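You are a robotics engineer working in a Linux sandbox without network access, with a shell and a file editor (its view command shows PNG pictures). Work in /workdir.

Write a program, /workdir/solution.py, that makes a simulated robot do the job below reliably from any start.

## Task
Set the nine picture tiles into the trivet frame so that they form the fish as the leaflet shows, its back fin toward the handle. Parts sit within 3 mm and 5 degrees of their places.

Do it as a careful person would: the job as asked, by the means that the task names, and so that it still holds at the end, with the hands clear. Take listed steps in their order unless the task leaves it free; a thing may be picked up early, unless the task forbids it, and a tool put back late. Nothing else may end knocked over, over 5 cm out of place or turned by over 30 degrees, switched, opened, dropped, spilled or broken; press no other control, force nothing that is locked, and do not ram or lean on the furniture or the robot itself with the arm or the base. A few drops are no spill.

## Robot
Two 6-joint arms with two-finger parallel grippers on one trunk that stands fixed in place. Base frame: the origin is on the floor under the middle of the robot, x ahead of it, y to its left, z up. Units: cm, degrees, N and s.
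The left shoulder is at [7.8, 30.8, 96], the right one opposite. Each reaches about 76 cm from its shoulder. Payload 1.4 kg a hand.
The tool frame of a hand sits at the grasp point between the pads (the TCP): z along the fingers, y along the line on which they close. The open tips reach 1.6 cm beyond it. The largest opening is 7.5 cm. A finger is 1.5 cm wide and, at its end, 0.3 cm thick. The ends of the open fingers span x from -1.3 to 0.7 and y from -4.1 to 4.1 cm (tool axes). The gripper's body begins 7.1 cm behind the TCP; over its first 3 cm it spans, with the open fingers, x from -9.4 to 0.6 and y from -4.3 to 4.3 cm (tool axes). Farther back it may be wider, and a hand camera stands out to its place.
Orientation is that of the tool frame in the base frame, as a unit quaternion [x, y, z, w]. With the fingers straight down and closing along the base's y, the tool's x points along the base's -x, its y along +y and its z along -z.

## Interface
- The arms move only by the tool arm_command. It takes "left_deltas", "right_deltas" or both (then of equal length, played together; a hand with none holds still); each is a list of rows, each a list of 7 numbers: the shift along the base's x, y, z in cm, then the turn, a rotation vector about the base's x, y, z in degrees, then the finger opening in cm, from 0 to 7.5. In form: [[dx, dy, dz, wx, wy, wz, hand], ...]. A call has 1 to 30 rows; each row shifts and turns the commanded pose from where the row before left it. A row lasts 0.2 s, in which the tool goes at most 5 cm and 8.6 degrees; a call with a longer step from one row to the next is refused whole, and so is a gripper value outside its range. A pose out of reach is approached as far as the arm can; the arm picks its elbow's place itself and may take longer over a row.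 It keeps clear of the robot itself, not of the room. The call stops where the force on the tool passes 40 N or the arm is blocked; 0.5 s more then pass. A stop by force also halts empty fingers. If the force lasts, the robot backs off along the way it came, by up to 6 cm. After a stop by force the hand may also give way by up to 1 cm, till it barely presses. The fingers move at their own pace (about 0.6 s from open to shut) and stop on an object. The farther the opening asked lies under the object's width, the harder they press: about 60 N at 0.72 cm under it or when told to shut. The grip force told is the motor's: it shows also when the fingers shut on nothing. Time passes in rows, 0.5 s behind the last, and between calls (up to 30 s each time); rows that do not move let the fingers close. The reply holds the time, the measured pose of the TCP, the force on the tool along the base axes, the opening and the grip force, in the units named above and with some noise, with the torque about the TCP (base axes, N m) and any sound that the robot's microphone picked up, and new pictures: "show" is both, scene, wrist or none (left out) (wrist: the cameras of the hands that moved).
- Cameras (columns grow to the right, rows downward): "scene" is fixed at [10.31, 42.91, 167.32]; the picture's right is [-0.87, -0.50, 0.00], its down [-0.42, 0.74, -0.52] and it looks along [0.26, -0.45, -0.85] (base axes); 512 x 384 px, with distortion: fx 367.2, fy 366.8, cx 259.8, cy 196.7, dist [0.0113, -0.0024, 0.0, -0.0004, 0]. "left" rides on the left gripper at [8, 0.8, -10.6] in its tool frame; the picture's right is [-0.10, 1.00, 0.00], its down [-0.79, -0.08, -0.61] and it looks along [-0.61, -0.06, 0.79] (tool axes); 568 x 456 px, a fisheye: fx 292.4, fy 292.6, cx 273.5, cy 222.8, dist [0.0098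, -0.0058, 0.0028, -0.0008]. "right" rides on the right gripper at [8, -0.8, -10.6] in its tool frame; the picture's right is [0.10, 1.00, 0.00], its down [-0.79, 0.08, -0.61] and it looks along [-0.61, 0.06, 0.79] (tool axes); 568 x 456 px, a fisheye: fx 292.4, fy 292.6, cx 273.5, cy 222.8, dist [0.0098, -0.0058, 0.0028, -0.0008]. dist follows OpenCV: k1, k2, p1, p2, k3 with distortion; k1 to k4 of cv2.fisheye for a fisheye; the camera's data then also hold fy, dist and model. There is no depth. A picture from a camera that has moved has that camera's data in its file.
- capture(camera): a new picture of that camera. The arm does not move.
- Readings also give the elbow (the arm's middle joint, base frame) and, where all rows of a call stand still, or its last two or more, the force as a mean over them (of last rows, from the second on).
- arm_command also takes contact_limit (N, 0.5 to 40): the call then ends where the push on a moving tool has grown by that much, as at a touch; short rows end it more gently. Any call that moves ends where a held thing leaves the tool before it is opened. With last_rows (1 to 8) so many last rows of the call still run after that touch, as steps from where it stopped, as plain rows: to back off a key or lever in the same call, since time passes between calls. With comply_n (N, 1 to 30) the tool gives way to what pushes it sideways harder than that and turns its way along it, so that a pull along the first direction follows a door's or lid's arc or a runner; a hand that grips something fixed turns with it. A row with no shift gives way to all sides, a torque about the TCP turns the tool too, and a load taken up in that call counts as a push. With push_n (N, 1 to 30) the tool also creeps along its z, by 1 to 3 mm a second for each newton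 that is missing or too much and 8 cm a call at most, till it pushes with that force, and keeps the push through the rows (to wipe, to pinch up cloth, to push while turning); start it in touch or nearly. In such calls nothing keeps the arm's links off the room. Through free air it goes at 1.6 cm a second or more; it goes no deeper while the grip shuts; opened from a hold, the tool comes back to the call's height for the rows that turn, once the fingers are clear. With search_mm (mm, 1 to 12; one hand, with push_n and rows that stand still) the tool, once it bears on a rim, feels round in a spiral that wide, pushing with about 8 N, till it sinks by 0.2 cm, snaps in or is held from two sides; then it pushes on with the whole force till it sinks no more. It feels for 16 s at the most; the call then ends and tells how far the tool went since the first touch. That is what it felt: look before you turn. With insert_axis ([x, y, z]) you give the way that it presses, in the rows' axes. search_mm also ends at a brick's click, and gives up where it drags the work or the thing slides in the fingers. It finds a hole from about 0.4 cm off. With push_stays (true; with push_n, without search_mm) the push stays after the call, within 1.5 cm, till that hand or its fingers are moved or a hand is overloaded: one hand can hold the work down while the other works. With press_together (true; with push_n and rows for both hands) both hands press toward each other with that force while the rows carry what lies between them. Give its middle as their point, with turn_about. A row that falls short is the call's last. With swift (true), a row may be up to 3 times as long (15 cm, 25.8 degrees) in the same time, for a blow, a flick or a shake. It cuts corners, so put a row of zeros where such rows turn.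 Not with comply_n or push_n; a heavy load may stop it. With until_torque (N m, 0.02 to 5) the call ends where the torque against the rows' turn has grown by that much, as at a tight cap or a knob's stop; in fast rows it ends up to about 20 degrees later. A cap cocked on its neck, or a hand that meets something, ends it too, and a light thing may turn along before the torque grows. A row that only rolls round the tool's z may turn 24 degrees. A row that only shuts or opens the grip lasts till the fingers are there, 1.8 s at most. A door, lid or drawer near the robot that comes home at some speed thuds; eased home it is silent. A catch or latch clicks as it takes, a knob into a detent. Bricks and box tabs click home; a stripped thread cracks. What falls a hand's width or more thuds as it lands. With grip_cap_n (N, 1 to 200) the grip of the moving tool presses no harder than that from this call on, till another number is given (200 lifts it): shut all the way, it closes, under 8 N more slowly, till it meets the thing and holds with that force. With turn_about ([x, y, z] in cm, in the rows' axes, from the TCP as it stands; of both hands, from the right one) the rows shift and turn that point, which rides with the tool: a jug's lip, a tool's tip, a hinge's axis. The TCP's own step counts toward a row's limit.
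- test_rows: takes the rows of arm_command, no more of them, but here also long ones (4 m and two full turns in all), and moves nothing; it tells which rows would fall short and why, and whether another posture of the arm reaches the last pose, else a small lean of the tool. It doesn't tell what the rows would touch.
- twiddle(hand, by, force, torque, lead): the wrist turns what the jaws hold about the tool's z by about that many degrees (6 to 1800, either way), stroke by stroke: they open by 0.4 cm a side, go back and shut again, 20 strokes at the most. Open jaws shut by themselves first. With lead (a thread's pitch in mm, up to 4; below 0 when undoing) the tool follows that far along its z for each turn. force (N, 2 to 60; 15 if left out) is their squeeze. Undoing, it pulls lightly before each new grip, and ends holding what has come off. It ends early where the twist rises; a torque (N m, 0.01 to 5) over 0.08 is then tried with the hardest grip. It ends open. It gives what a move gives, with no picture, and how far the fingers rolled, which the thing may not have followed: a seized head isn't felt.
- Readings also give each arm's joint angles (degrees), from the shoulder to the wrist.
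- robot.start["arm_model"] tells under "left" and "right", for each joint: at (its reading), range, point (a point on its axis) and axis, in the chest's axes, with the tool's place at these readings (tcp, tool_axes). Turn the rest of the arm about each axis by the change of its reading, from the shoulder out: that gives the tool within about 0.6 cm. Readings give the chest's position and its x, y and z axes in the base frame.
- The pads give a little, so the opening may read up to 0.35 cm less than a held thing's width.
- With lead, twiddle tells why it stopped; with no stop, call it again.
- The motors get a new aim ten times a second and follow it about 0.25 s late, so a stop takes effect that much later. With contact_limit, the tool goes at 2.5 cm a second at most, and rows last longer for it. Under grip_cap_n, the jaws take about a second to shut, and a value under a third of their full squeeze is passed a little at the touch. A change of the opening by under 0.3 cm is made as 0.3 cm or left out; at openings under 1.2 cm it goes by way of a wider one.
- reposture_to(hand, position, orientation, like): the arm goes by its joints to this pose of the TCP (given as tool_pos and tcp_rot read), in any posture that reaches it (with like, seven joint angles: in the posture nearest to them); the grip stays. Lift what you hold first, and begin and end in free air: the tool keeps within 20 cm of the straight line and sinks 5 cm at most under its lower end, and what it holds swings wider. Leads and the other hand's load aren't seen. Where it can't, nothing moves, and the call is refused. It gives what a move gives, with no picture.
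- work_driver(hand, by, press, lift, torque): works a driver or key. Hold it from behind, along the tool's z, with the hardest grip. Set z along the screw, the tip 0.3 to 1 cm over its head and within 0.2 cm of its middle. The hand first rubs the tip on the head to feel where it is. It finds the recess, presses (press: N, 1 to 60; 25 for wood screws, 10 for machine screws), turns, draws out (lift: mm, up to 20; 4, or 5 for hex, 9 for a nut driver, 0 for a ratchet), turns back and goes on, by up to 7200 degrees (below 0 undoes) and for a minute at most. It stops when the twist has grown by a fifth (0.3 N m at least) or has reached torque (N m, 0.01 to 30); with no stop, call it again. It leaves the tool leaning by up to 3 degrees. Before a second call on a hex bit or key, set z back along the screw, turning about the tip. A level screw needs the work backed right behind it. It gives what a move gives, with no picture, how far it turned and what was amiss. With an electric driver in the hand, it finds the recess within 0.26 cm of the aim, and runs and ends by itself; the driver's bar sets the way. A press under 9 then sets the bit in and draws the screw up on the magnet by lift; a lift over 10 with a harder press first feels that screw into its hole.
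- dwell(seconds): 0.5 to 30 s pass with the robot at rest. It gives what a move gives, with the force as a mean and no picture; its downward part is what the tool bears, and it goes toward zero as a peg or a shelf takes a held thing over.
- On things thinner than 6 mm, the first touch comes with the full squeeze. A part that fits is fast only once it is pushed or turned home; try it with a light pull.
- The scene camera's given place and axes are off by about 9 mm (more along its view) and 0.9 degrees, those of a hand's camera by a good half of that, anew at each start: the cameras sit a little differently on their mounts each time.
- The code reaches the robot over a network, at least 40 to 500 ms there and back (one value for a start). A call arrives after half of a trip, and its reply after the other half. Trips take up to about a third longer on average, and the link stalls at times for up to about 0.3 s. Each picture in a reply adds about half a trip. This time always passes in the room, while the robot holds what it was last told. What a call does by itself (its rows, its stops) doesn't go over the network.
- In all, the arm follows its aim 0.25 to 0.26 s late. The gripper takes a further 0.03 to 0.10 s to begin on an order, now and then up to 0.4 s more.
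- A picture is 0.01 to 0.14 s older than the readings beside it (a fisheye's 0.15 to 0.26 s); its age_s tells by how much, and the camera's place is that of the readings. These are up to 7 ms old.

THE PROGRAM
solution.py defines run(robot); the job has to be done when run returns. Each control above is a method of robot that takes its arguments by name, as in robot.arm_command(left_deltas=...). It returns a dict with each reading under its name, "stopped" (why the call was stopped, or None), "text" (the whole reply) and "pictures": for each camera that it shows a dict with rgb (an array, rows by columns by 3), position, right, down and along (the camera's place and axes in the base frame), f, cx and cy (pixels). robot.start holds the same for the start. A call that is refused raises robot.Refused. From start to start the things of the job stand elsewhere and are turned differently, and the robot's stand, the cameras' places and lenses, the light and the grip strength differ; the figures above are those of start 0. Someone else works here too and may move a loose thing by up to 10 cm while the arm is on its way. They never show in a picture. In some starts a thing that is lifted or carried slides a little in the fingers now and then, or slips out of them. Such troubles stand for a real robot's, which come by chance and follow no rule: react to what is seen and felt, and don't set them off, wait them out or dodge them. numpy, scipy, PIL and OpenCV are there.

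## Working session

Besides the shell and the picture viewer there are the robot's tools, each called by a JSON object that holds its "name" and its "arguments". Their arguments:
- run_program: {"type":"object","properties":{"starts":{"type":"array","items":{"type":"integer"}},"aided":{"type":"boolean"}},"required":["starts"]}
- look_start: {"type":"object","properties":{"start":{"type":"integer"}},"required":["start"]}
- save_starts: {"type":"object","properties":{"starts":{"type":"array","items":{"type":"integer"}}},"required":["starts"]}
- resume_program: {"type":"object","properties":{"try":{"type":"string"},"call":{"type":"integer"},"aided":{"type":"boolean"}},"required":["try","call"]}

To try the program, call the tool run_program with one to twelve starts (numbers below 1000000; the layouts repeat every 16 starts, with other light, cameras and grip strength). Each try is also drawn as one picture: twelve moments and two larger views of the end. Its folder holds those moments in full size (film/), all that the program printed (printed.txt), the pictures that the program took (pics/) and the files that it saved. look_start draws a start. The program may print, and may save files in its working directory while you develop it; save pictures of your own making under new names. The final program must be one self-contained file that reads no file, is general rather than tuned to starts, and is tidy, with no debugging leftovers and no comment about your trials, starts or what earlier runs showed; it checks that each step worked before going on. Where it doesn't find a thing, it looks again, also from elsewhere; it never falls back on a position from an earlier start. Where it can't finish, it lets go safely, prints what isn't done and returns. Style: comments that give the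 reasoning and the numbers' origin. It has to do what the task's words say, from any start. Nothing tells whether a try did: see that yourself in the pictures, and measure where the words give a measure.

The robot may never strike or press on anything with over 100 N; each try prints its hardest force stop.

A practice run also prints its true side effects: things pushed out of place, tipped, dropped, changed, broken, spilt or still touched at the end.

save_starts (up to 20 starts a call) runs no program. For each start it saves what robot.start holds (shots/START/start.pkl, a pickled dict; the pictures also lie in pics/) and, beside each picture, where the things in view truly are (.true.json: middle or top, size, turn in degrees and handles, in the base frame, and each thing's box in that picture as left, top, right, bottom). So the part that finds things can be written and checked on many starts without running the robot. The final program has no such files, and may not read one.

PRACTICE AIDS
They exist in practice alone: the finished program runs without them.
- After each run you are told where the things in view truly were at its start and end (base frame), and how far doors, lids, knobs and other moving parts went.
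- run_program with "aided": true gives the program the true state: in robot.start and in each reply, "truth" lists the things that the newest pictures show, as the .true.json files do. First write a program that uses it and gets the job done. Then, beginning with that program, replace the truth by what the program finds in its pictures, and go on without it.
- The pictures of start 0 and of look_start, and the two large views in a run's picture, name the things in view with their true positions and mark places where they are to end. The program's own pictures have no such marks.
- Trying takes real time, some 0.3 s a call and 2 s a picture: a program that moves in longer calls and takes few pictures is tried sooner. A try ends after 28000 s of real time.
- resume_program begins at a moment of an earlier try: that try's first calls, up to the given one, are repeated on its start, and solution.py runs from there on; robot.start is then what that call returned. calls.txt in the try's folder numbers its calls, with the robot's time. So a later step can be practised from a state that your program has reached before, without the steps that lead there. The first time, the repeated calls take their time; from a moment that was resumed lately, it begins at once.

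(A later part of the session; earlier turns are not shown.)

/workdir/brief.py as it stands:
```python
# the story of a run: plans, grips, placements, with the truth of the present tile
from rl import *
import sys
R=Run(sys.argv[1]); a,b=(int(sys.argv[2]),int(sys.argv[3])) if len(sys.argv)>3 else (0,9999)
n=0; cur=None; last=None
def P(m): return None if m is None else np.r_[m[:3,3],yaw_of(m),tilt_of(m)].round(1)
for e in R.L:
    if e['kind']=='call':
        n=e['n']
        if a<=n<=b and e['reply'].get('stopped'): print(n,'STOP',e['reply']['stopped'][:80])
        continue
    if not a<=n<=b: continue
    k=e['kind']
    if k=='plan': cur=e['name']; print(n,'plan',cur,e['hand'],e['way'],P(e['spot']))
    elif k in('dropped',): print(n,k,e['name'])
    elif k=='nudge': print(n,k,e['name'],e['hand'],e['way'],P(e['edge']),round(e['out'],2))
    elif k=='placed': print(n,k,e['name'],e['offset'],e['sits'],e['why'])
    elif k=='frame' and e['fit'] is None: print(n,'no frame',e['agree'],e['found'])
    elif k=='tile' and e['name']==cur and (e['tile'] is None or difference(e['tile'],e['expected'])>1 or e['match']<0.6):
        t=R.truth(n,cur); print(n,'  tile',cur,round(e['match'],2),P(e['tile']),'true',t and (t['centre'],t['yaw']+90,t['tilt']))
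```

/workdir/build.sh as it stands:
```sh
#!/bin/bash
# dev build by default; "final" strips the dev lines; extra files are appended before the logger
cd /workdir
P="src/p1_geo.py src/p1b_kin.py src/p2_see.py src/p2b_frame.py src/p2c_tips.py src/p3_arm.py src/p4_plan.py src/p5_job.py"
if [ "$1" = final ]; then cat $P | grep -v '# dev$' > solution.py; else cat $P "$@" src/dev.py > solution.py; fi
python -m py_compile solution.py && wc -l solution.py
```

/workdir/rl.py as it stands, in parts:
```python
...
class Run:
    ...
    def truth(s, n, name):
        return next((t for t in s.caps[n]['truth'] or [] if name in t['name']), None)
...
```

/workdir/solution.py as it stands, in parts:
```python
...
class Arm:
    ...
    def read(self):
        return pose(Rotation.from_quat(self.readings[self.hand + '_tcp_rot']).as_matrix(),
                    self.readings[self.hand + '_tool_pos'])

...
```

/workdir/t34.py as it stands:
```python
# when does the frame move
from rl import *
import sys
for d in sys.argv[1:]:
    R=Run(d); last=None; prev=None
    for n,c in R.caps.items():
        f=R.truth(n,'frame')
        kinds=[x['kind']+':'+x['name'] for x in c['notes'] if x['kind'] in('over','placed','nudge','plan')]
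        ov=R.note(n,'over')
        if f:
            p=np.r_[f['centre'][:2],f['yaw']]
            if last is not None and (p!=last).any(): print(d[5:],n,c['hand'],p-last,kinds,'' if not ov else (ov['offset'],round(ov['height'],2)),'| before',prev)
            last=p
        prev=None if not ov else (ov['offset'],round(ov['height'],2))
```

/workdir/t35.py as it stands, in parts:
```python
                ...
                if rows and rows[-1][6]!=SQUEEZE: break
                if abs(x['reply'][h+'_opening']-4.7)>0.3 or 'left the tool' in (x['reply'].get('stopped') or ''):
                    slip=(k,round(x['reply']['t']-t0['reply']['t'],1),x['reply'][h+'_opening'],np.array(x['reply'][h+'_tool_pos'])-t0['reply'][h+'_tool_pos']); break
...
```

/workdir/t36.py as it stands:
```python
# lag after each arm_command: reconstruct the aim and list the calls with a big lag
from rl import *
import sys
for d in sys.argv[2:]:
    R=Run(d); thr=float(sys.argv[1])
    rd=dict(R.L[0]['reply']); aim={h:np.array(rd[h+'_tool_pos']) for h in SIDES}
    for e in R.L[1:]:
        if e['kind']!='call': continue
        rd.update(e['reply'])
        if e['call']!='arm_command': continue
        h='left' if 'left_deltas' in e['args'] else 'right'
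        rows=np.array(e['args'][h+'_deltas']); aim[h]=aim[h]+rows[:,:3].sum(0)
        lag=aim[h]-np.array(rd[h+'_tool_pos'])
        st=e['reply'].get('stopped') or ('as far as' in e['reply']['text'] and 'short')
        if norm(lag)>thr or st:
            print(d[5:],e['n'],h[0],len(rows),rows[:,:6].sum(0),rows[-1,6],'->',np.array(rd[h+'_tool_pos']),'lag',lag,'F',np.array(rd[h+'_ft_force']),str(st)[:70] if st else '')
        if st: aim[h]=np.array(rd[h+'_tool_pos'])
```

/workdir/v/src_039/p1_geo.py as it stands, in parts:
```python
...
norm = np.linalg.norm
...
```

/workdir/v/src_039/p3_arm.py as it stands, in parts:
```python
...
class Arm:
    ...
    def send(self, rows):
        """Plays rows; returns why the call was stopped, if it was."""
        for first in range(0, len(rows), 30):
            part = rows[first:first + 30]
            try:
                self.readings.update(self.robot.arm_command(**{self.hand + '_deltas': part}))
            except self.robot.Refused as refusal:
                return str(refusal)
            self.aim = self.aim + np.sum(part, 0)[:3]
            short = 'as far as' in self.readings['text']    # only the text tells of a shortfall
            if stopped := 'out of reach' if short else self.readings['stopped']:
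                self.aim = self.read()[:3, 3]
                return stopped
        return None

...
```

```bash
cd /workdir && export OMP_NUM_THREADS=1 OPENBLAS_NUM_THREADS=1; cat > t46.py <<'E'
# where dropped or slipped tiles ended, by the truth
from rl import *
import sys
for d in sys.argv[1:]:
    R=Run(d); n=0; cur=None
    for e in R.L:
        if e['kind']=='call':
            n=e['n']
            if e['call']=='arm_command': last=e if len(e['args'].get('left_deltas',e['args'].get('right_deltas')))!=2 or 'left the' in str(e['reply'].get('stopped')) else last
        if e['kind']=='plan': cur=e['name']; way=e['way']
        slip=e['kind']=='call' and 'left the' in str(e['reply'].get('stopped'))
        if e['kind']=='dropped' or slip:
            m=next((m for m in R.caps if m>n and R.truth(m,cur)),None); t=m and R.truth(m,cur)
            f=next(R.truth(m,'frame') for m in R.caps if R.truth(m,'frame'))
            rows=np.array(list(last['args'].values())[0])
            print(d[5:],'slip' if slip else 'drop',n,m,cur,way,'row',rows[-1,:3].round(1),round(norm(rows[-1,3:6])),t and (np.subtract(t['centre'],[f['centre'][0]-1.8,f['centre'][1],75]).round(1),t['tilt']))
E
python t46.py runs/039_start* | cut -c1-150
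```

```text
039_start48 drop 42 46 teal (90, 20, 0.0) row [-0.4  1.8  0. ] 7 (array([  9.3, -12.5,   0.7]), 0)
039_start48 drop 124 128 yellow (0, 15, 0.0) row [ 1.7 -2.6 -0. ] 7 (array([-1.8, 11.7,  1.6]), 18)
039_start48 drop 208 213 blue (90, 5, 0.0) row [ 0.9 -1.3 -0. ] 8 (array([-8.1, 15.2,  0.7]), 0)
039_start48 drop 301 305 pink (90, 5, 0.0) row [0.5 3.2 0. ] 2 (array([-1.7, -6.9,  2.4]), 4)
039_start48 drop 382 386 orange (90, 0, 0.0) row [ 1.1 -1.9  0. ] 7 (array([-6.4, 11.4,  1.7]), 18)
039_start48 drop 443 447 green (0, 15, 0.0) row [-1.   3.3 -0. ] 1 (array([  2.6, -14.9,   0.7]), 0)
039_start48 drop 547 552 red (270, 15, 0.0) row [-0.9 -3.3  0. ] 2 (array([-3.3,  6.1,  3.2]), 0)
039_start49 drop 39 43 teal (90, 15, 0.0) row [ 0.4  2.  -0. ] 8 (array([  2.4, -14.4,   2.2]), 0)
039_start49 drop 104 109 yellow (0, 20, 0.0) row [-0.7 -2.6  0.1] 7 (array([ 8.6, 13.1,  0.7]), 0)
039_start49 drop 156 161 blue (0, 25, 0.0) row [-0.1 -2.5 -0. ] 7 (array([ 5.7, 11.1,  1.8]), 19)
039_start49 drop 255 259 pink (90, 5, 0.0) row [-1.7  2.8 -0. ] 0 (array([ 11.5, -13.9,   0.7]), 0)
039_start49 drop 316 320 orange (0, 10, 0.0) row [ 0.5 -1.8 -0. ] 7 (array([-2.5, 17. ,  0.7]), 0)
039_start49 drop 382 386 green (90, 0, 0.0) row [-1.2  3.2 -0. ] 2 (array([  1.2, -10.5,   1.8]), 29)
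039_start49 drop 460 464 purple (0, 0, 0.0) row [-0.7  1.9  0. ] 8 (array([  2.1, -15.7,   0.7]), 0)
039_start49 drop 510 514 red (270, 0, 0.0) row [ 0.1 -0.6  0. ] 8 (array([-7.8, 12.5,  0.7]), 0)
039_start52 drop 95 99 yellow (0, 0, 0.0) row [-0.7 -2.3  0. ] 7 (array([10.2,  7. ,  2. ]), 27)
039_start52 drop 147 151 blue (0, 0, 0.0) row [ 2.2 -2.3  0. ] 5 (array([ 0.8, -0.6,  2.7]), 19)
039_start52 drop 203 207 pink (0, 25, 0.0) row [0.2 3.4 0. ] 2 (array([  3.8, -15.1,   0.7]), 180)
039_start52 drop 296 300 orange (0, 0, 0.0) row [-0.  -1.4  0. ] 7 (array([ 0.7, 12.8,  0.7]), 0)
039_start52 drop 410 414 purple (0, 0, 0.0) row [0.9 3.1 0. ] 1 (array([-8.4, -7.7,  2.4]), 0)
039_start56 slip 36 41 teal (90, 0, 0.0) row [ 0.  -0.   2.1] 0 (array([ -4.5, -32.5,   0.7]), 0)
039_start56 slip 58 62 teal (180, 0, 0.0) row [-0.4  1.1 -0. ] 8 (array([ -6.2, -27.7,   0.7]), 0)
039_start56 drop 99 104 teal (0, 30, 0.0) row [ 2.1  2.3 -0. ] 6 (array([-11. , -13.9,   0.7]), 0)
039_start56 drop 243 248 blue (0, 25, 0.0) row [ 1.9 -2.4 -0. ] 7 (array([-11.6,  15.2,   0.7]), 0)
039_start56 slip 267 272 blue (0, 25, 0.0) row [0.  0.  1.3] 0 (array([-12. ,  14.7,   0.7]), 0)
039_start56 drop 355 359 pink (0, 20, 0.0) row [ 2.3 -1.5 -0. ] 8 (array([-8.5, 11.1,  1.8]), 20)
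039_start56 drop 413 417 orange (0, 25, 0.0) row [ 0.8  1.8 -0. ] 7 (array([-3.6, -7. ,  2.4]), 4)
039_start56 drop 489 493 green (270, 0, 0.0) row [-0.4  0.4 -0. ] 8 (array([ -5. , -13.7,   0.7]), 0)
039_start56 drop 545 550 purple (0, 10, 0.0) row [ 0.5  0.6 -0. ] 8 (array([-13.1,  -5.9,   0.7]), 0)
039_start56 drop 606 611 red (0, 15, 0.0) row [-0.3 -3.2 -0. ] 4 (array([-3.7, 12.6,  0.7]), 0)
039_start56 drop 697 701 grey (0, 15, 0.0) row [-1.2  2.7 -0. ] 2 (array([  0.7, -19.1,   0.7]), 0)
039_start57 drop 37 42 teal (0, 20, 0.0) row [ 1.5  3.2 -0. ] 7 (array([ -2.3, -12. ,   0.7]), 0)
039_start57 drop 104 109 yellow (270, 15, 0.0) row [-0.6 -1.4  0. ] 8 (array([11.4, 12. ,  0.7]), 0)
039_start57 drop 158 162 blue (0, 20, 0.0) row [ 1.4 -3.1 -0. ] 3 (array([0.2, 6.5, 2.2]), 10)
039_start57 drop 258 262 pink (0, 0, 0.0) row [ 0.5  1.  -0. ] 8 (array([-4.9, -6.9,  2.4]), 4)
039_start57 drop 320 324 orange (270, 20, 0.0) row [-1.6 -3.2  0. ] 6 (array([ 3.4, 11. ,  2.4]), 90)
039_start57 drop 418 423 green (90, 30, 0.0) row [-1.1  1.7  0. ] 7 (array([  2.6, -10.3,   1.9]), 27)
039_start57 drop 543 547 purple (0, 0, 0.0) row [ 1.2  3.4 -0. ] 6 (array([-7.4, -2.2,  2.4]), 4)
039_start57 drop 594 598 red (0, 0, 0.0) row [ 0.7 -1.9  0. ] 7 (array([-9.8, 12.8,  0.7]), 0)
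039_start62 drop 38 42 teal (270, 0, 0.0) row [0.9 1.5 0. ] 8 (array([2. , 0.2, 2.2]), 0)
039_start62 drop 96 100 yellow (0, 5, 0.0) row [-0.2 -1.  -0. ] 8 (array([ 7.8, 12.5,  0.7]), 0)
039_start62 drop 149 153 blue (0, 10, 0.0) row [ 1.5 -2.8  0. ] 4 (array([-2.9, 11.2,  1.7]), 21)
039_start62 drop 211 215 pink (90, 0, 0.0) row [0.6 0.4 0. ] 8 (array([-2.5,  3.3,  2.2]), 0)
039_start62 drop 302 306 green (90, 10, 0.0) row [-2.3  2.7 -0. ] 3 (array([ 10.7, -17.9,   0.7]), 0)
```

```bash
cd /workdir && export OMP_NUM_THREADS=1 OPENBLAS_NUM_THREADS=1; python t36.py 1.5 runs/039_start49 | cut -c1-170; python brief.py runs/039_start49 316 345 | cut -c1-150; python brief.py runs/039_start57 | grep -n -B2 -A2 "no frame" | cut -c1-140 | head -50; python t40.py runs/039_start* | head -3; python t34.py runs/039_start* | cut -c1-200
```

```text
039_start49 329 l 1 [-0.05 -0.03 -0.39  0.11  0.1   0.05] 6.3 -> [38.56 13.65 77.89] lag [ 0.06  0.27 -1.55] F [-3.7  4.3  9.6] 
039_start49 330 l 1 [-0.01  0.08 -0.37  0.11  0.11  0.16] 6.3 -> [38.57 13.66 77.88] lag [ 0.04  0.34 -1.91] F [ 1.3  0.7 11. ] 
316 dropped orange
320 plan orange left (0, 10, 0.0) None
335   tile orange 0.93 [ 38.1  13.9  76.8 -82.5   1. ] true ([38.5, 14.0, 75.7], -82.0, 0)
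335 plan orange left (0, 5, 1.2) None
19-188   tile blue 0.56 [50.9  3.  80.3  1.   0.4] true ([51.2, 2.0, 79.3], 0.0, 1)
20-196   tile blue 0.55 [51.   2.9 78.6  1.1  0.9] true ([51.1, 1.8, 77.5], 0.0, 0)
21:196 no frame 90 140
22-200   tile blue 0.56 [45.6  8.3 92.1 68.7 14.3] true ([45.7, 7.0, 91.1], 68.0, 15)
23-203   tile blue 0.59 [51.   3.3 81.7  2.   0.8] true ([51.2, 2.1, 80.6], 1.0, 1)
--
50-346   tile orange 0.01 None true ([49.4, 18.0, 77.4], -23.0, 90)
51-346   tile orange 0.0 None true ([49.4, 18.0, 77.4], -23.0, 90)
52:350 no frame 172 282
53-350   tile orange 0.0 None true ([49.4, 18.0, 77.4], -23.0, 90)
54-350   tile orange 0.02 None true ([49.4, 18.0, 77.4], -23.0, 90)
52 releases; over tile 28 sits 1.0
over tile plan 1.27 seen-plan -0.01 0.08 true-seen 0.02 0.06 true h pct [1.05 1.05 1.25 1.55 1.75] tip clearance pct [0.28 0.28 0.3  0.45 0.52 0.69 0.74]
free plan 0.71 seen-plan 0.01 0.07 true-seen 0.04 0.05 true h pct [0.65 0.65 0.75 0.95 0.95] tip clearance pct [-0.26 -0.25 -0.22 -0.09  0.04  0.31  0.39]
039_start57 63 left [0.  0.1 0. ] []  | before None
039_start57 185 left [ 0.  -0.1  0. ] []  | before None
```

```bash
cd /workdir && ./build.sh final && wc -l solution.py && grep -n "# dev" solution.py | head; awk 'length>105' solution.py | head; python3 -c "import ast;ast.parse(open('solution.py').read())"; cp solution.py v/final_040.py; python3 -m pyflakes solution.py 2>&1 | head
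```

```text
1620 solution.py
1620 solution.py
python3.13: No module named pyflakes
```

```bash
cd /workdir && sed -n 1,420p solution.py
```

```text
"""Set the nine picture tiles into the trivet frame so that they form the fish.

The arms' readings are a centimetre and some degrees off, the pockets forgive two
millimetres. So the readings only bring a hand near. From there on everything is measured
in that hand's own camera: the fingertips, the tile (by its printed drawing) and the frame
(by its outline and ribs). The gap between seated tiles is too narrow for a finger, so a
tile is gripped by its upper edge, lined up just over its pocket and let go.

Units are cm, degrees and N. A pose is a 4x4 matrix in the base frame.
"""
import contextlib
import copy
import itertools

import cv2
import numpy as np
from scipy import fft
from scipy.interpolate import CubicSpline
from scipy.ndimage import gaussian_filter1d
from scipy.optimize import least_squares
from scipy.spatial.distance import cdist
from scipy.spatial.transform import Rotation

# ---------------------------------------------------------------------------- the things
TABLE = 75.0                  # height of the table top
HALF, THICK = 2.375, 1.5      # a tile is 4.75 wide and 1.5 thick; its pose is that of its top face
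# The frame's pose: the middle of its grid at table height, x toward the handle.
# Its measures were taken from close pictures.
FRAME_HALF, RIM_INSIDE, RIM_TOP = 9.05, 7.85, 1.7
HANDLE_END, HANDLE_HALF = 12.6, 2.1
PITCH, FLOOR = 5.22, 1.0      # distance between pockets, height of their floors
RIB_HALF, RIB_EAVES, RIB_TOP = 0.16, 1.31, 1.51     # a rib is a brown wall with a pale roof
SEATED_TOP = FLOOR + THICK

# The tiles in the leaflet's order: row by row from the handle, left to right. A tile's x
# points up in its picture, so a seated tile has the frame's axes. Colours are shares of the
# table's white, which takes exposure and colour cast out of them.
COLOURS = {
    'teal': (0.38, 0.80, 0.82), 'yellow': (1.00, 0.90, 0.36), 'blue': (0.42, 0.64, 0.90),
    'pink': (1.05, 0.88, 0.95), 'orange': (1.04, 0.71, 0.36), 'green': (0.61, 0.82, 0.50),
    'purple': (0.70, 0.57, 0.89), 'red': (0.93, 0.40, 0.37), 'grey': (0.73, 0.76, 0.81)}
TILES = list(COLOURS)
DARK_INK, WHITE_INK = 0.26, 1.08

# The fish is one square drawing, cut into the nine tiles. It was traced from close pictures,
# on a canvas of this size; points are (right, down). Fins are white with a dark border.
CANVAS = 14.4
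FINS = [[(7.21, 0.99), (8.96, 2.02), (8.66, 4.82), (6.85, 3.87), (5.28, 3.48)],
        [(6.09, 10.75), (7.33, 10.23), (8.35, 9.64), (8.65, 12.99)],
        [(11.16, 6.51), (13.71, 2.94), (12.86, 7.22), (13.75, 11.46), (11.16, 7.93)]]
FIN_BORDER = 0.155
DARK_LINES = [  # width, points: back, belly, root of the tail, gill, mouth
    (0.28, [(0.72, 7.11), (1.37, 5.87), (2.34, 4.77), (3.59, 3.95), (5.14, 3.61), (6.5, 3.96),
            (8.4, 4.72), (9.62, 5.55), (11.01, 6.62)]),
    (0.28, [(0.71, 7.27), (1.37, 8.56), (2.35, 9.64), (3.56, 10.4), (4.97, 10.79), (6.91, 10.4),
            (8.57, 9.56), (9.62, 8.85), (11.02, 7.77)]),
    (0.25, [(11.09, 6.8), (11.09, 7.63)]),
    (0.15, [(3.65, 4.43), (4.19, 5.64), (4.41, 7.29), (4.17, 8.77), (3.66, 9.99)]),
    (0.13, [(0.88, 7.63), (2.15, 8.08)])]
WHITE_LINES = [  # width, points: five scales, two weeds
    (0.22, [(5.51, 5.28), (6.3, 6.02), (5.52, 6.75)]),
    (0.22, [(5.51, 7.62), (6.3, 8.37), (5.51, 9.09)]),
    (0.22, [(6.82, 6.45), (7.61, 7.19), (6.83, 7.92)]),
    (0.22, [(8.0, 5.42), (8.78, 6.16), (7.99, 6.9)]),
    (0.22, [(7.98, 7.48), (8.77, 8.22), (7.99, 8.95)]),
    (0.27, [(1.17, 11.31), (1.27, 11.7), (0.69, 12.74), (1.24, 13.71), (1.09, 14.28)]),
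    (0.27, [(2.49, 11.31), (2.58, 11.72), (2.01, 12.75), (2.55, 13.7), (2.42, 14.27)])]
RINGS = [  # middle, radius, border: three bubbles and the eye
    ((2.89, 1.12), 0.56, 0.08), ((1.71, 2.29), 0.41, 0.08), ((1.11, 3.61), 0.29, 0.08),
    ((2.72, 6.41), 0.62, 0.10)]
SPOTS = [  # middle, half axes: the pupil and two pebbles
    ((2.68, 6.38), (0.26, 0.26)), ((10.65, 13.52), (0.75, 0.6)), ((12.27, 13.64), (0.76, 0.6))]

# The leaflet leans back on its stand. Its pose: the middle of its lower edge, x toward its back.
LEAFLET_HALF, LEAFLET_DEPTH, LEAFLET_TOP, LEAFLET_SLOPE = 21.0, 19.3, 26.5, 62.0
LEAFLET_PICTURES = [  # up the sheet, to the left, half size
    (19, 13.5, 3.7), (19, 0, 3.7), (19, -13.5, 3.7), (6, 13.5, 3.6), (6.7, 0, 4.7), (6, -13.5, 4.2)]

# A fingertip in the tool's axes: its end, its edges toward and away from the camera, its thickness.
TIP_END, TIP_NEAR, TIP_FAR, TIP_THICK = 1.6, 0.65, -0.25, 0.3
# What a hand's camera sees of the hand, traced in its pictures: a finger (y from its pad) and the palm.
FINGER = np.array([(TIP_NEAR, 0, TIP_END), (TIP_FAR, 0, TIP_END), (TIP_NEAR, TIP_THICK, TIP_END),
                   (-3.8, 0, -3.6), (1.4, 0, -6.1), (1.4, 1.8, -6.1), (1.4, 0, -7.1), (1.4, 1.8, -7.1)])
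PALM = np.array([(1.7, y, z) for y in (-4.3, 0, 4.3) for z in (-7.1, -11)])
WIDE_OPEN = 7.5


# ------------------------------------------------------------------------------- geometry
inv = np.linalg.inv
norm = np.linalg.norm


def pose(rotation, position):
    matrix = np.eye(4)
    matrix[:3, :3], matrix[:3, 3] = rotation, position
    return matrix


def level(x=0.0, y=0.0, z=0.0, yaw=0.0):
    """A pose that is turned about the upright only."""
    c, s = np.cos(np.radians(yaw)), np.sin(np.radians(yaw))
    return pose([[c, -s, 0], [s, c, 0], [0, 0, 1]], (x, y, z))


def turned(vector):
    """The pose of a rotation vector in degrees."""
    return pose(Rotation.from_rotvec(vector, degrees=True).as_matrix(), 0)


def from_vector(vector):
    """The pose of a shift and a rotation vector."""
    return level(*vector[:3]) @ turned(vector[3:])


def to_vector(matrix):
    return np.r_[matrix[:3, 3], Rotation.from_matrix(matrix[:3, :3]).as_rotvec(degrees=True)]


def raised(matrix, height):
    return level(z=height) @ matrix


def moved(matrix, shift, turn):
    """A pose turned about its own origin and shifted, both in the base's axes."""
    return pose((turn @ matrix)[:3, :3], matrix[:3, 3] + shift)


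def apply(matrix, points):
    return np.asarray(points) @ matrix[:3, :3].T + matrix[:3, 3]


def yaw_of(matrix):
    return np.degrees(np.arctan2(matrix[1, 0] - matrix[0, 1], matrix[0, 0] + matrix[1, 1]))


def tilt_of(matrix):
    return np.degrees(np.arccos(np.clip(matrix[2, 2], -1, 1)))


def levelled(thing):
    return level(*thing[:3, 3], yaw_of(thing))


def pocket(name):
    """Where that tile belongs, in the frame's axes."""
    row, column = divmod(TILES.index(name), 3)
    return level(PITCH * (1 - row), PITCH * (1 - column), SEATED_TOP)


# ------------------------------------------------------------------------- arm kinematics
# The arms' measures, as robot.start["arm_model"] gives them. The joints are: swivel, shoulder,
# elbow, wrist pitch, wrist yaw and roll. The swivel's axis stands at (6, +-30), the shoulder
# 2 cm out from it and 96 cm high.
SIDES = {'left': 1, 'right': -1}
SHOULDER_OUT, UPPER_ARM, FOREARM, WRIST = 2.0, 26.4, 25.23, 7.37
FOREARM_BEND = np.radians(13.76)
WRIST_TO_TCP = np.array([4.35, 0, 16.7])
JOINT_LOW = np.array([-173, -88, 2, -88, -88, -118])
JOINT_HIGH = np.array([173, 118, 175, 88, 88, 118])
# How far a joint's reading is usually off; together that is the 2 to 6 degrees told for the hand.
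JOINT_DOUBT = np.array([1.3, 0.7, 0.6, 2.0, 1.7, 3.0])


def arm_base(hand):
    return np.array([6.0, 30.0 * SIDES[hand], 96.0])


def joints_of(hand, tools):
    """The joint angles (degrees) for poses, and how many cm the arm could still stretch."""
    wrist = tools[..., :3, 3] - tools[..., :3, :3] @ WRIST_TO_TCP - arm_base(hand)
    swivel = np.arctan2(wrist[..., 1], wrist[..., 0])
    c, s = np.cos(swivel), np.sin(swivel)
    # The tool's x and z: outward in the arm's plane, to its side, and up.
    x, z = [(c * tools[..., 0, k] + s * tools[..., 1, k], c * tools[..., 1, k] - s * tools[..., 0, k],
             tools[..., 2, k]) for k in (0, 2)]
    pitch, side = np.arctan2(z[0], -z[2]), np.arcsin(np.clip(z[1], -1, 1))
    roll = np.arctan2(-x[1], -(x[0] * np.cos(pitch) + x[2] * np.sin(pitch)) * np.cos(side))
    out = np.hypot(wrist[..., 0], wrist[..., 1]) - SHOULDER_OUT - WRIST * np.sin(pitch)
    up = wrist[..., 2] + WRIST * np.cos(pitch)
    spare = UPPER_ARM + FOREARM - np.hypot(out, up)
    span = np.clip(np.hypot(out, up), UPPER_ARM - FOREARM + 0.01, UPPER_ARM + FOREARM - 0.01)
    shoulder = (np.arctan2(out, up)
                - np.arccos((UPPER_ARM ** 2 + span ** 2 - FOREARM ** 2) / (2 * UPPER_ARM * span)))
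    elbow = (FOREARM_BEND
             + np.arccos((span ** 2 - UPPER_ARM ** 2 - FOREARM ** 2) / (2 * UPPER_ARM * FOREARM)))
    joints = [swivel, shoulder, elbow, np.pi - pitch - shoulder - elbow, side, roll]
    return np.degrees(np.stack(joints, -1)), spare


def tool_of(hand, joints):
    """The pose for joint angles."""
    swivel, shoulder, elbow, bend, side, roll = np.radians(joints)
    pitch, forearm = np.pi - shoulder - elbow - bend, shoulder + elbow - FOREARM_BEND
    out = SHOULDER_OUT + UPPER_ARM * np.sin(shoulder) + FOREARM * np.sin(forearm) + WRIST * np.sin(pitch)
    up = UPPER_ARM * np.cos(shoulder) + FOREARM * np.cos(forearm) - WRIST * np.cos(pitch)
    z = np.array([np.sin(pitch) * np.cos(side), np.sin(side), -np.cos(pitch) * np.cos(side)])
    ahead = np.array([np.cos(pitch), 0, np.sin(pitch)])
    x = -np.cos(roll) * ahead - np.sin(roll) * np.cross(ahead, z)
    axes = np.column_stack([x, np.cross(z, x), z])
    return level(*arm_base(hand), np.degrees(swivel)) @ pose(axes, (out, 0, up) + axes @ WRIST_TO_TCP)


def shifted_joints(hand, tool, offsets):
    """The pose that results when each joint is turned a little further."""
    return tool_of(hand, joints_of(hand, tool)[0] + offsets)


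def fit_joint_offsets(sightings, start):
    """How far each joint truly stands from its reading, and where the frame then lies.

    A sighting is (hand, the tool's pose as read, the frame's pose in the tool's axes, its
    covariance). All of them must show one and the same frame, lying level on the table.
    """
    # Joints are off by a degree or two; sag and play add about 2 mm and 0.3 degrees to a sighting.
    unexplained = np.diag(np.square([0.2, 0.2, 0.2, 0.3, 0.3, 0.3]))
    scales = [inv(np.linalg.cholesky(covariance + unexplained)) for *_, covariance in sightings]

    def unpack(x):
        return dict(zip(SIDES, x[3:].reshape(2, 6))), level(x[0], x[1], TABLE, x[2])

    def errors(x):
        offsets, frame = unpack(x)
        return np.concatenate([x[3:] / np.tile(JOINT_DOUBT, 2)] + [
            scale @ to_vector(inv(frame) @ shifted_joints(hand, read, offsets[hand]) @ seen)
            for (hand, read, seen, _), scale in zip(sightings, scales)])

    return unpack(least_squares(errors, np.r_[start[:2, 3], yaw_of(start), np.zeros(12)],
                                loss='soft_l1', f_scale=2.0).x)


# --------------------------------------------------------------------------------- vision
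class View:
    """A picture of a hand's fisheye camera, which sits at mount in the axes of the tool."""

    def __init__(self, picture, tool, mount, opening=WIDE_OPEN):
        self.rgb = np.asarray(picture['rgb'], np.float32)
        self.tool, self.camera, self.opening = tool, tool @ mount, opening
        self.focal = np.array([picture['f'], picture['fy']])
        self.centre = np.array([picture['cx'], picture['cy']])
        self.lens = np.r_[np.asarray(picture['dist'])[::-1], 1.0].astype(np.float32)
        # The table is the brightest large surface in sight.
        pixels = self.rgb[::4, ::4].reshape(-1, 3)
        brightness = pixels.min(1)
        low, high = np.percentile(brightness, (75, 95))
        self.white = np.maximum(pixels[(brightness >= low) & (brightness <= high)].mean(0), 1)
        self.rgb = self.rgb / self.white
        # The lens lights a circle of 300 pixels round the middle; the picture's corners are black.
        self.usable = np.zeros(self.rgb.shape[:2], np.uint8)
        cv2.circle(self.usable, self.centre.astype(int).tolist(), 300, 1, cv2.FILLED)
        self.usable[[0, 1, -2, -1]] = self.usable[:, [0, 1, -2, -1]] = 0

    def beside_hand(self):
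        """The same view, but what lies behind the hand itself, or within 5 pixels, is not shown."""
        view = copy.copy(self)
        view.usable = self.usable.copy()
        for part in [PALM] + [(FINGER + (0, self.opening / 2, 0)) * (1, side, 1) for side in (-1, 1)]:
            outline = cv2.convexHull(self.project(self.tool, part).astype(np.int32))
            cv2.fillConvexPoly(view.usable, outline, 0)
            cv2.polylines(view.usable, [outline], True, 0, 10)
        return view

    def project(self, thing, points):
        """The pixels of points that are given in a thing's axes."""
        points = np.asarray(points)
        x, y, z = apply(inv(self.camera) @ thing, points.reshape(-1, 3)).T.astype(np.float32, 'C')
        radius = np.sqrt(x * x + y * y) + 1e-9
        angle = np.arctan2(radius, z)
        bend = angle * np.polyval(self.lens, np.minimum(angle, 1.4) ** 2) / radius
        (fx, fy), (cx, cy) = self.focal, self.centre
        return np.stack([x * bend * fx + cx, y * bend * fy + cy], -1).reshape(*points.shape[:-1], 2)

    def rays(self, pixels):
        """Unit directions in the camera's axes."""
        p = (np.asarray(pixels) - self.centre) / self.focal
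        bent = norm(p, axis=-1, keepdims=True) + 1e-9
        angle = bent
        for _ in range(5):
            angle = bent / np.polyval(self.lens, angle ** 2)
        return np.concatenate([p / bent * np.sin(angle), np.cos(angle)], -1)

    def shows(self, pixels):
        """Which pixels lie in the usable part of the picture."""
        height, width = self.usable.shape
        nearest = np.clip(pixels + 0.5, 0, (width - 1, height - 1)).astype(int)
        return self.usable[nearest[..., 1], nearest[..., 0]] > 0

    def colours(self, pixels):
        """Colours at a 2-d array of pixels, as shares of the table's white."""
        return cv2.remap(self.rgb, pixels.astype(np.float32), None, cv2.INTER_LINEAR,
                         borderMode=cv2.BORDER_REPLICATE)

    def from_above(self, plane, points):
        """The plane's colours at a grid of its points, and where the picture shows them."""
        pixels = self.project(plane, points)
        return self.colours(pixels), self.shows(pixels)


def grid(half_x, half_y, scale):
    """Points of a plane, scale to the cm, laid out like a picture: x up, y left."""
    axes = [((n - 1) / 2 - np.arange(n)) / scale
            for n in (round(2 * half_x * scale), round(2 * half_y * scale))]
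    x, y = np.meshgrid(*axes, indexing='ij')
    return np.stack([x, y, np.zeros_like(x)], -1)


def blurred(image, sigma_down, sigma_across=None):
    return cv2.GaussianBlur(image, (0, 0), sigmaX=sigma_across or sigma_down, sigmaY=sigma_down)


def shrunk(image, factor):
    return cv2.resize(image, None, fx=1 / factor, fy=1 / factor, interpolation=cv2.INTER_AREA)


SCALE, MARGIN = 20, 1.1     # tiles are compared at 20 points a cm, with this much around them
TILE_GRID = grid(HALF + MARGIN, HALF + MARGIN, SCALE)


def draw_tiles():
    """For each tile, on TILE_GRID: how much of its colour, of dark ink and of white ink."""
    canvas = np.zeros((round(6 * HALF * 10 * SCALE),) * 2, np.uint8)
    fine = len(canvas) / CANVAS
    dark, white = 1, 2

    def dots(points):
        return np.round(np.asarray(points) * fine - 0.5).astype(np.int32)

    def line(ink, width, points):
        along = np.r_[0, np.cumsum(norm(np.diff(points, axis=0), axis=1))]
        curve = CubicSpline(along, points)(np.linspace(0, along[-1], 40))
        cv2.polylines(canvas, [dots(curve)], False, ink, round(width * fine))

    def oval(ink, middle, half_axes):
        turn = np.linspace(0, 2 * np.pi, 60)
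        cv2.fillPoly(canvas, [dots(middle + np.c_[np.cos(turn), np.sin(turn)] * half_axes)], ink)

    for corners in FINS:
        cv2.fillPoly(canvas, [dots(corners)], white)
        cv2.polylines(canvas, [dots(corners)], True, dark, round(FIN_BORDER * fine))
    for width, points in DARK_LINES:
        line(dark, width, points)
    for width, points in WHITE_LINES:
        line(white, width, points)
    for middle, radius, border in RINGS:
        oval(dark, middle, radius + border / 2)
        oval(white, middle, radius - border / 2)
    for middle, half_axes in SPOTS:
        oval(dark, middle, half_axes)
    layers = np.stack([shrunk((canvas == ink).astype(np.float32), 10) for ink in range(3)], -1)
    pieces = [piece for row in np.split(layers, 3) for piece in np.split(row, 3, axis=1)]
    pad = round(MARGIN * SCALE)
    return {name: np.pad(piece, ((pad, pad), (pad, pad), (0, 0)))
            for name, piece in zip(TILES, pieces)}


LAYERS = draw_tiles()


def contrasts(rgb):
    """Brightness and two colour differences; shadows change these two least."""
    return (rgb @ np.array([[0.3, 1, 0.5], [0.5, -1, 0.5], [0.2, 0, -1]])).astype(np.float32)


class Matcher:
    """Weighted sums of an image's channels under a mask, for all places of the mask at once."""

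    def __init__(self, *channels):
        self.shape = channels[0].shape
        self.size = [fft.next_fast_len(n, True) for n in self.shape]
        self.spectra = fft.rfft2(np.array(channels, np.float32), self.size)

    def sums(self, mask, channels):
        product = self.spectra[channels] * fft.rfft2(mask.astype(np.float32), self.size).conj()
        rows, columns = np.subtract(self.shape, mask.shape[-2:]) + 1
        return fft.irfft2(product, self.size)[..., :rows, :columns]


def peaks(score, yaws, points, count, least):
    """The best places of score[yaw, row, column] that lie apart, as poses in the plane."""
    best, found = score.max(0), []
    while len(found) < count and best.max() > least:
        at = np.unravel_index(best.argmax(), best.shape)
        found.append(level(*points[at], yaws[score[(slice(None), *at)].argmax()]))
        best[norm(points - points[at], axis=-1) < 2.5] = -np.inf
    return found


def guess_tiles(view, name, plane, half_x, half_y, on_table=True):
    """Rough poses of a tile in a stretch of a plane, by matching its picture from above.

    On the table, the white round the tile is matched too; elsewhere only the tile itself.
    """
    scale, size, yaws = 4, len(TILE_GRID), range(0, 360, 12)
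    border = HALF + MARGIN - 0.5 / scale
    fine, shown = view.from_above(plane, grid(half_x + border, half_y + border, 2 * scale))
    image = np.moveaxis(contrasts(shrunk(np.where(shown[..., None], fine, 0.85), 2)), -1, 0)
    matcher = Matcher(*image, (image ** 2).sum(0))
    layers = blurred(LAYERS[name], 0.1 * SCALE)
    picture = layers @ np.array([COLOURS[name], [DARK_INK] * 3, [WHITE_INK] * 3])
    # Next to a tile the table lies in its shadow.
    picture = contrasts(picture + 0.85 * (1 - layers.sum(-1, keepdims=True)))
    weight = np.where(abs(TILE_GRID).max(-1) < HALF - 0.1, 1.0, 0.5 * on_table)
    weight *= norm(TILE_GRID, axis=-1) < HALF + MARGIN
    scores = []
    for yaw in yaws:
        turn = cv2.getRotationMatrix2D(((size - 1) / 2,) * 2, yaw, 1)
        mask, model = (shrunk(cv2.warpAffine(a, turn, (size, size)), SCALE // scale)
                       for a in (weight, picture))
        mask, model = mask / mask.sum(), np.moveaxis(model, -1, 0)
        usual = (model * mask).sum((1, 2), keepdims=True)
        variety = ((model - usual) ** 2 * mask).sum()
        *means, square = matcher.sums(mask, [0, 1, 2, 3])
        common = matcher.sums((model - usual) * mask, [0, 1, 2]).sum(0)
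        # The score is the patterns' correlation, less the difference of the mean colours.
        spread = np.maximum(square - np.square(means).sum(0), 0.5 * variety)
        scores.append(common / np.sqrt(spread * variety) - norm((means - usual)[1:], axis=0)
                      - 0.5 * abs(means[0] - usual[0]))
    points = grid(*np.divide(scores[0].shape, 2 * scale), scale)
    return [plane @ guess for guess in peaks(np.array(scores), yaws, points, 2, 0.15)]
```

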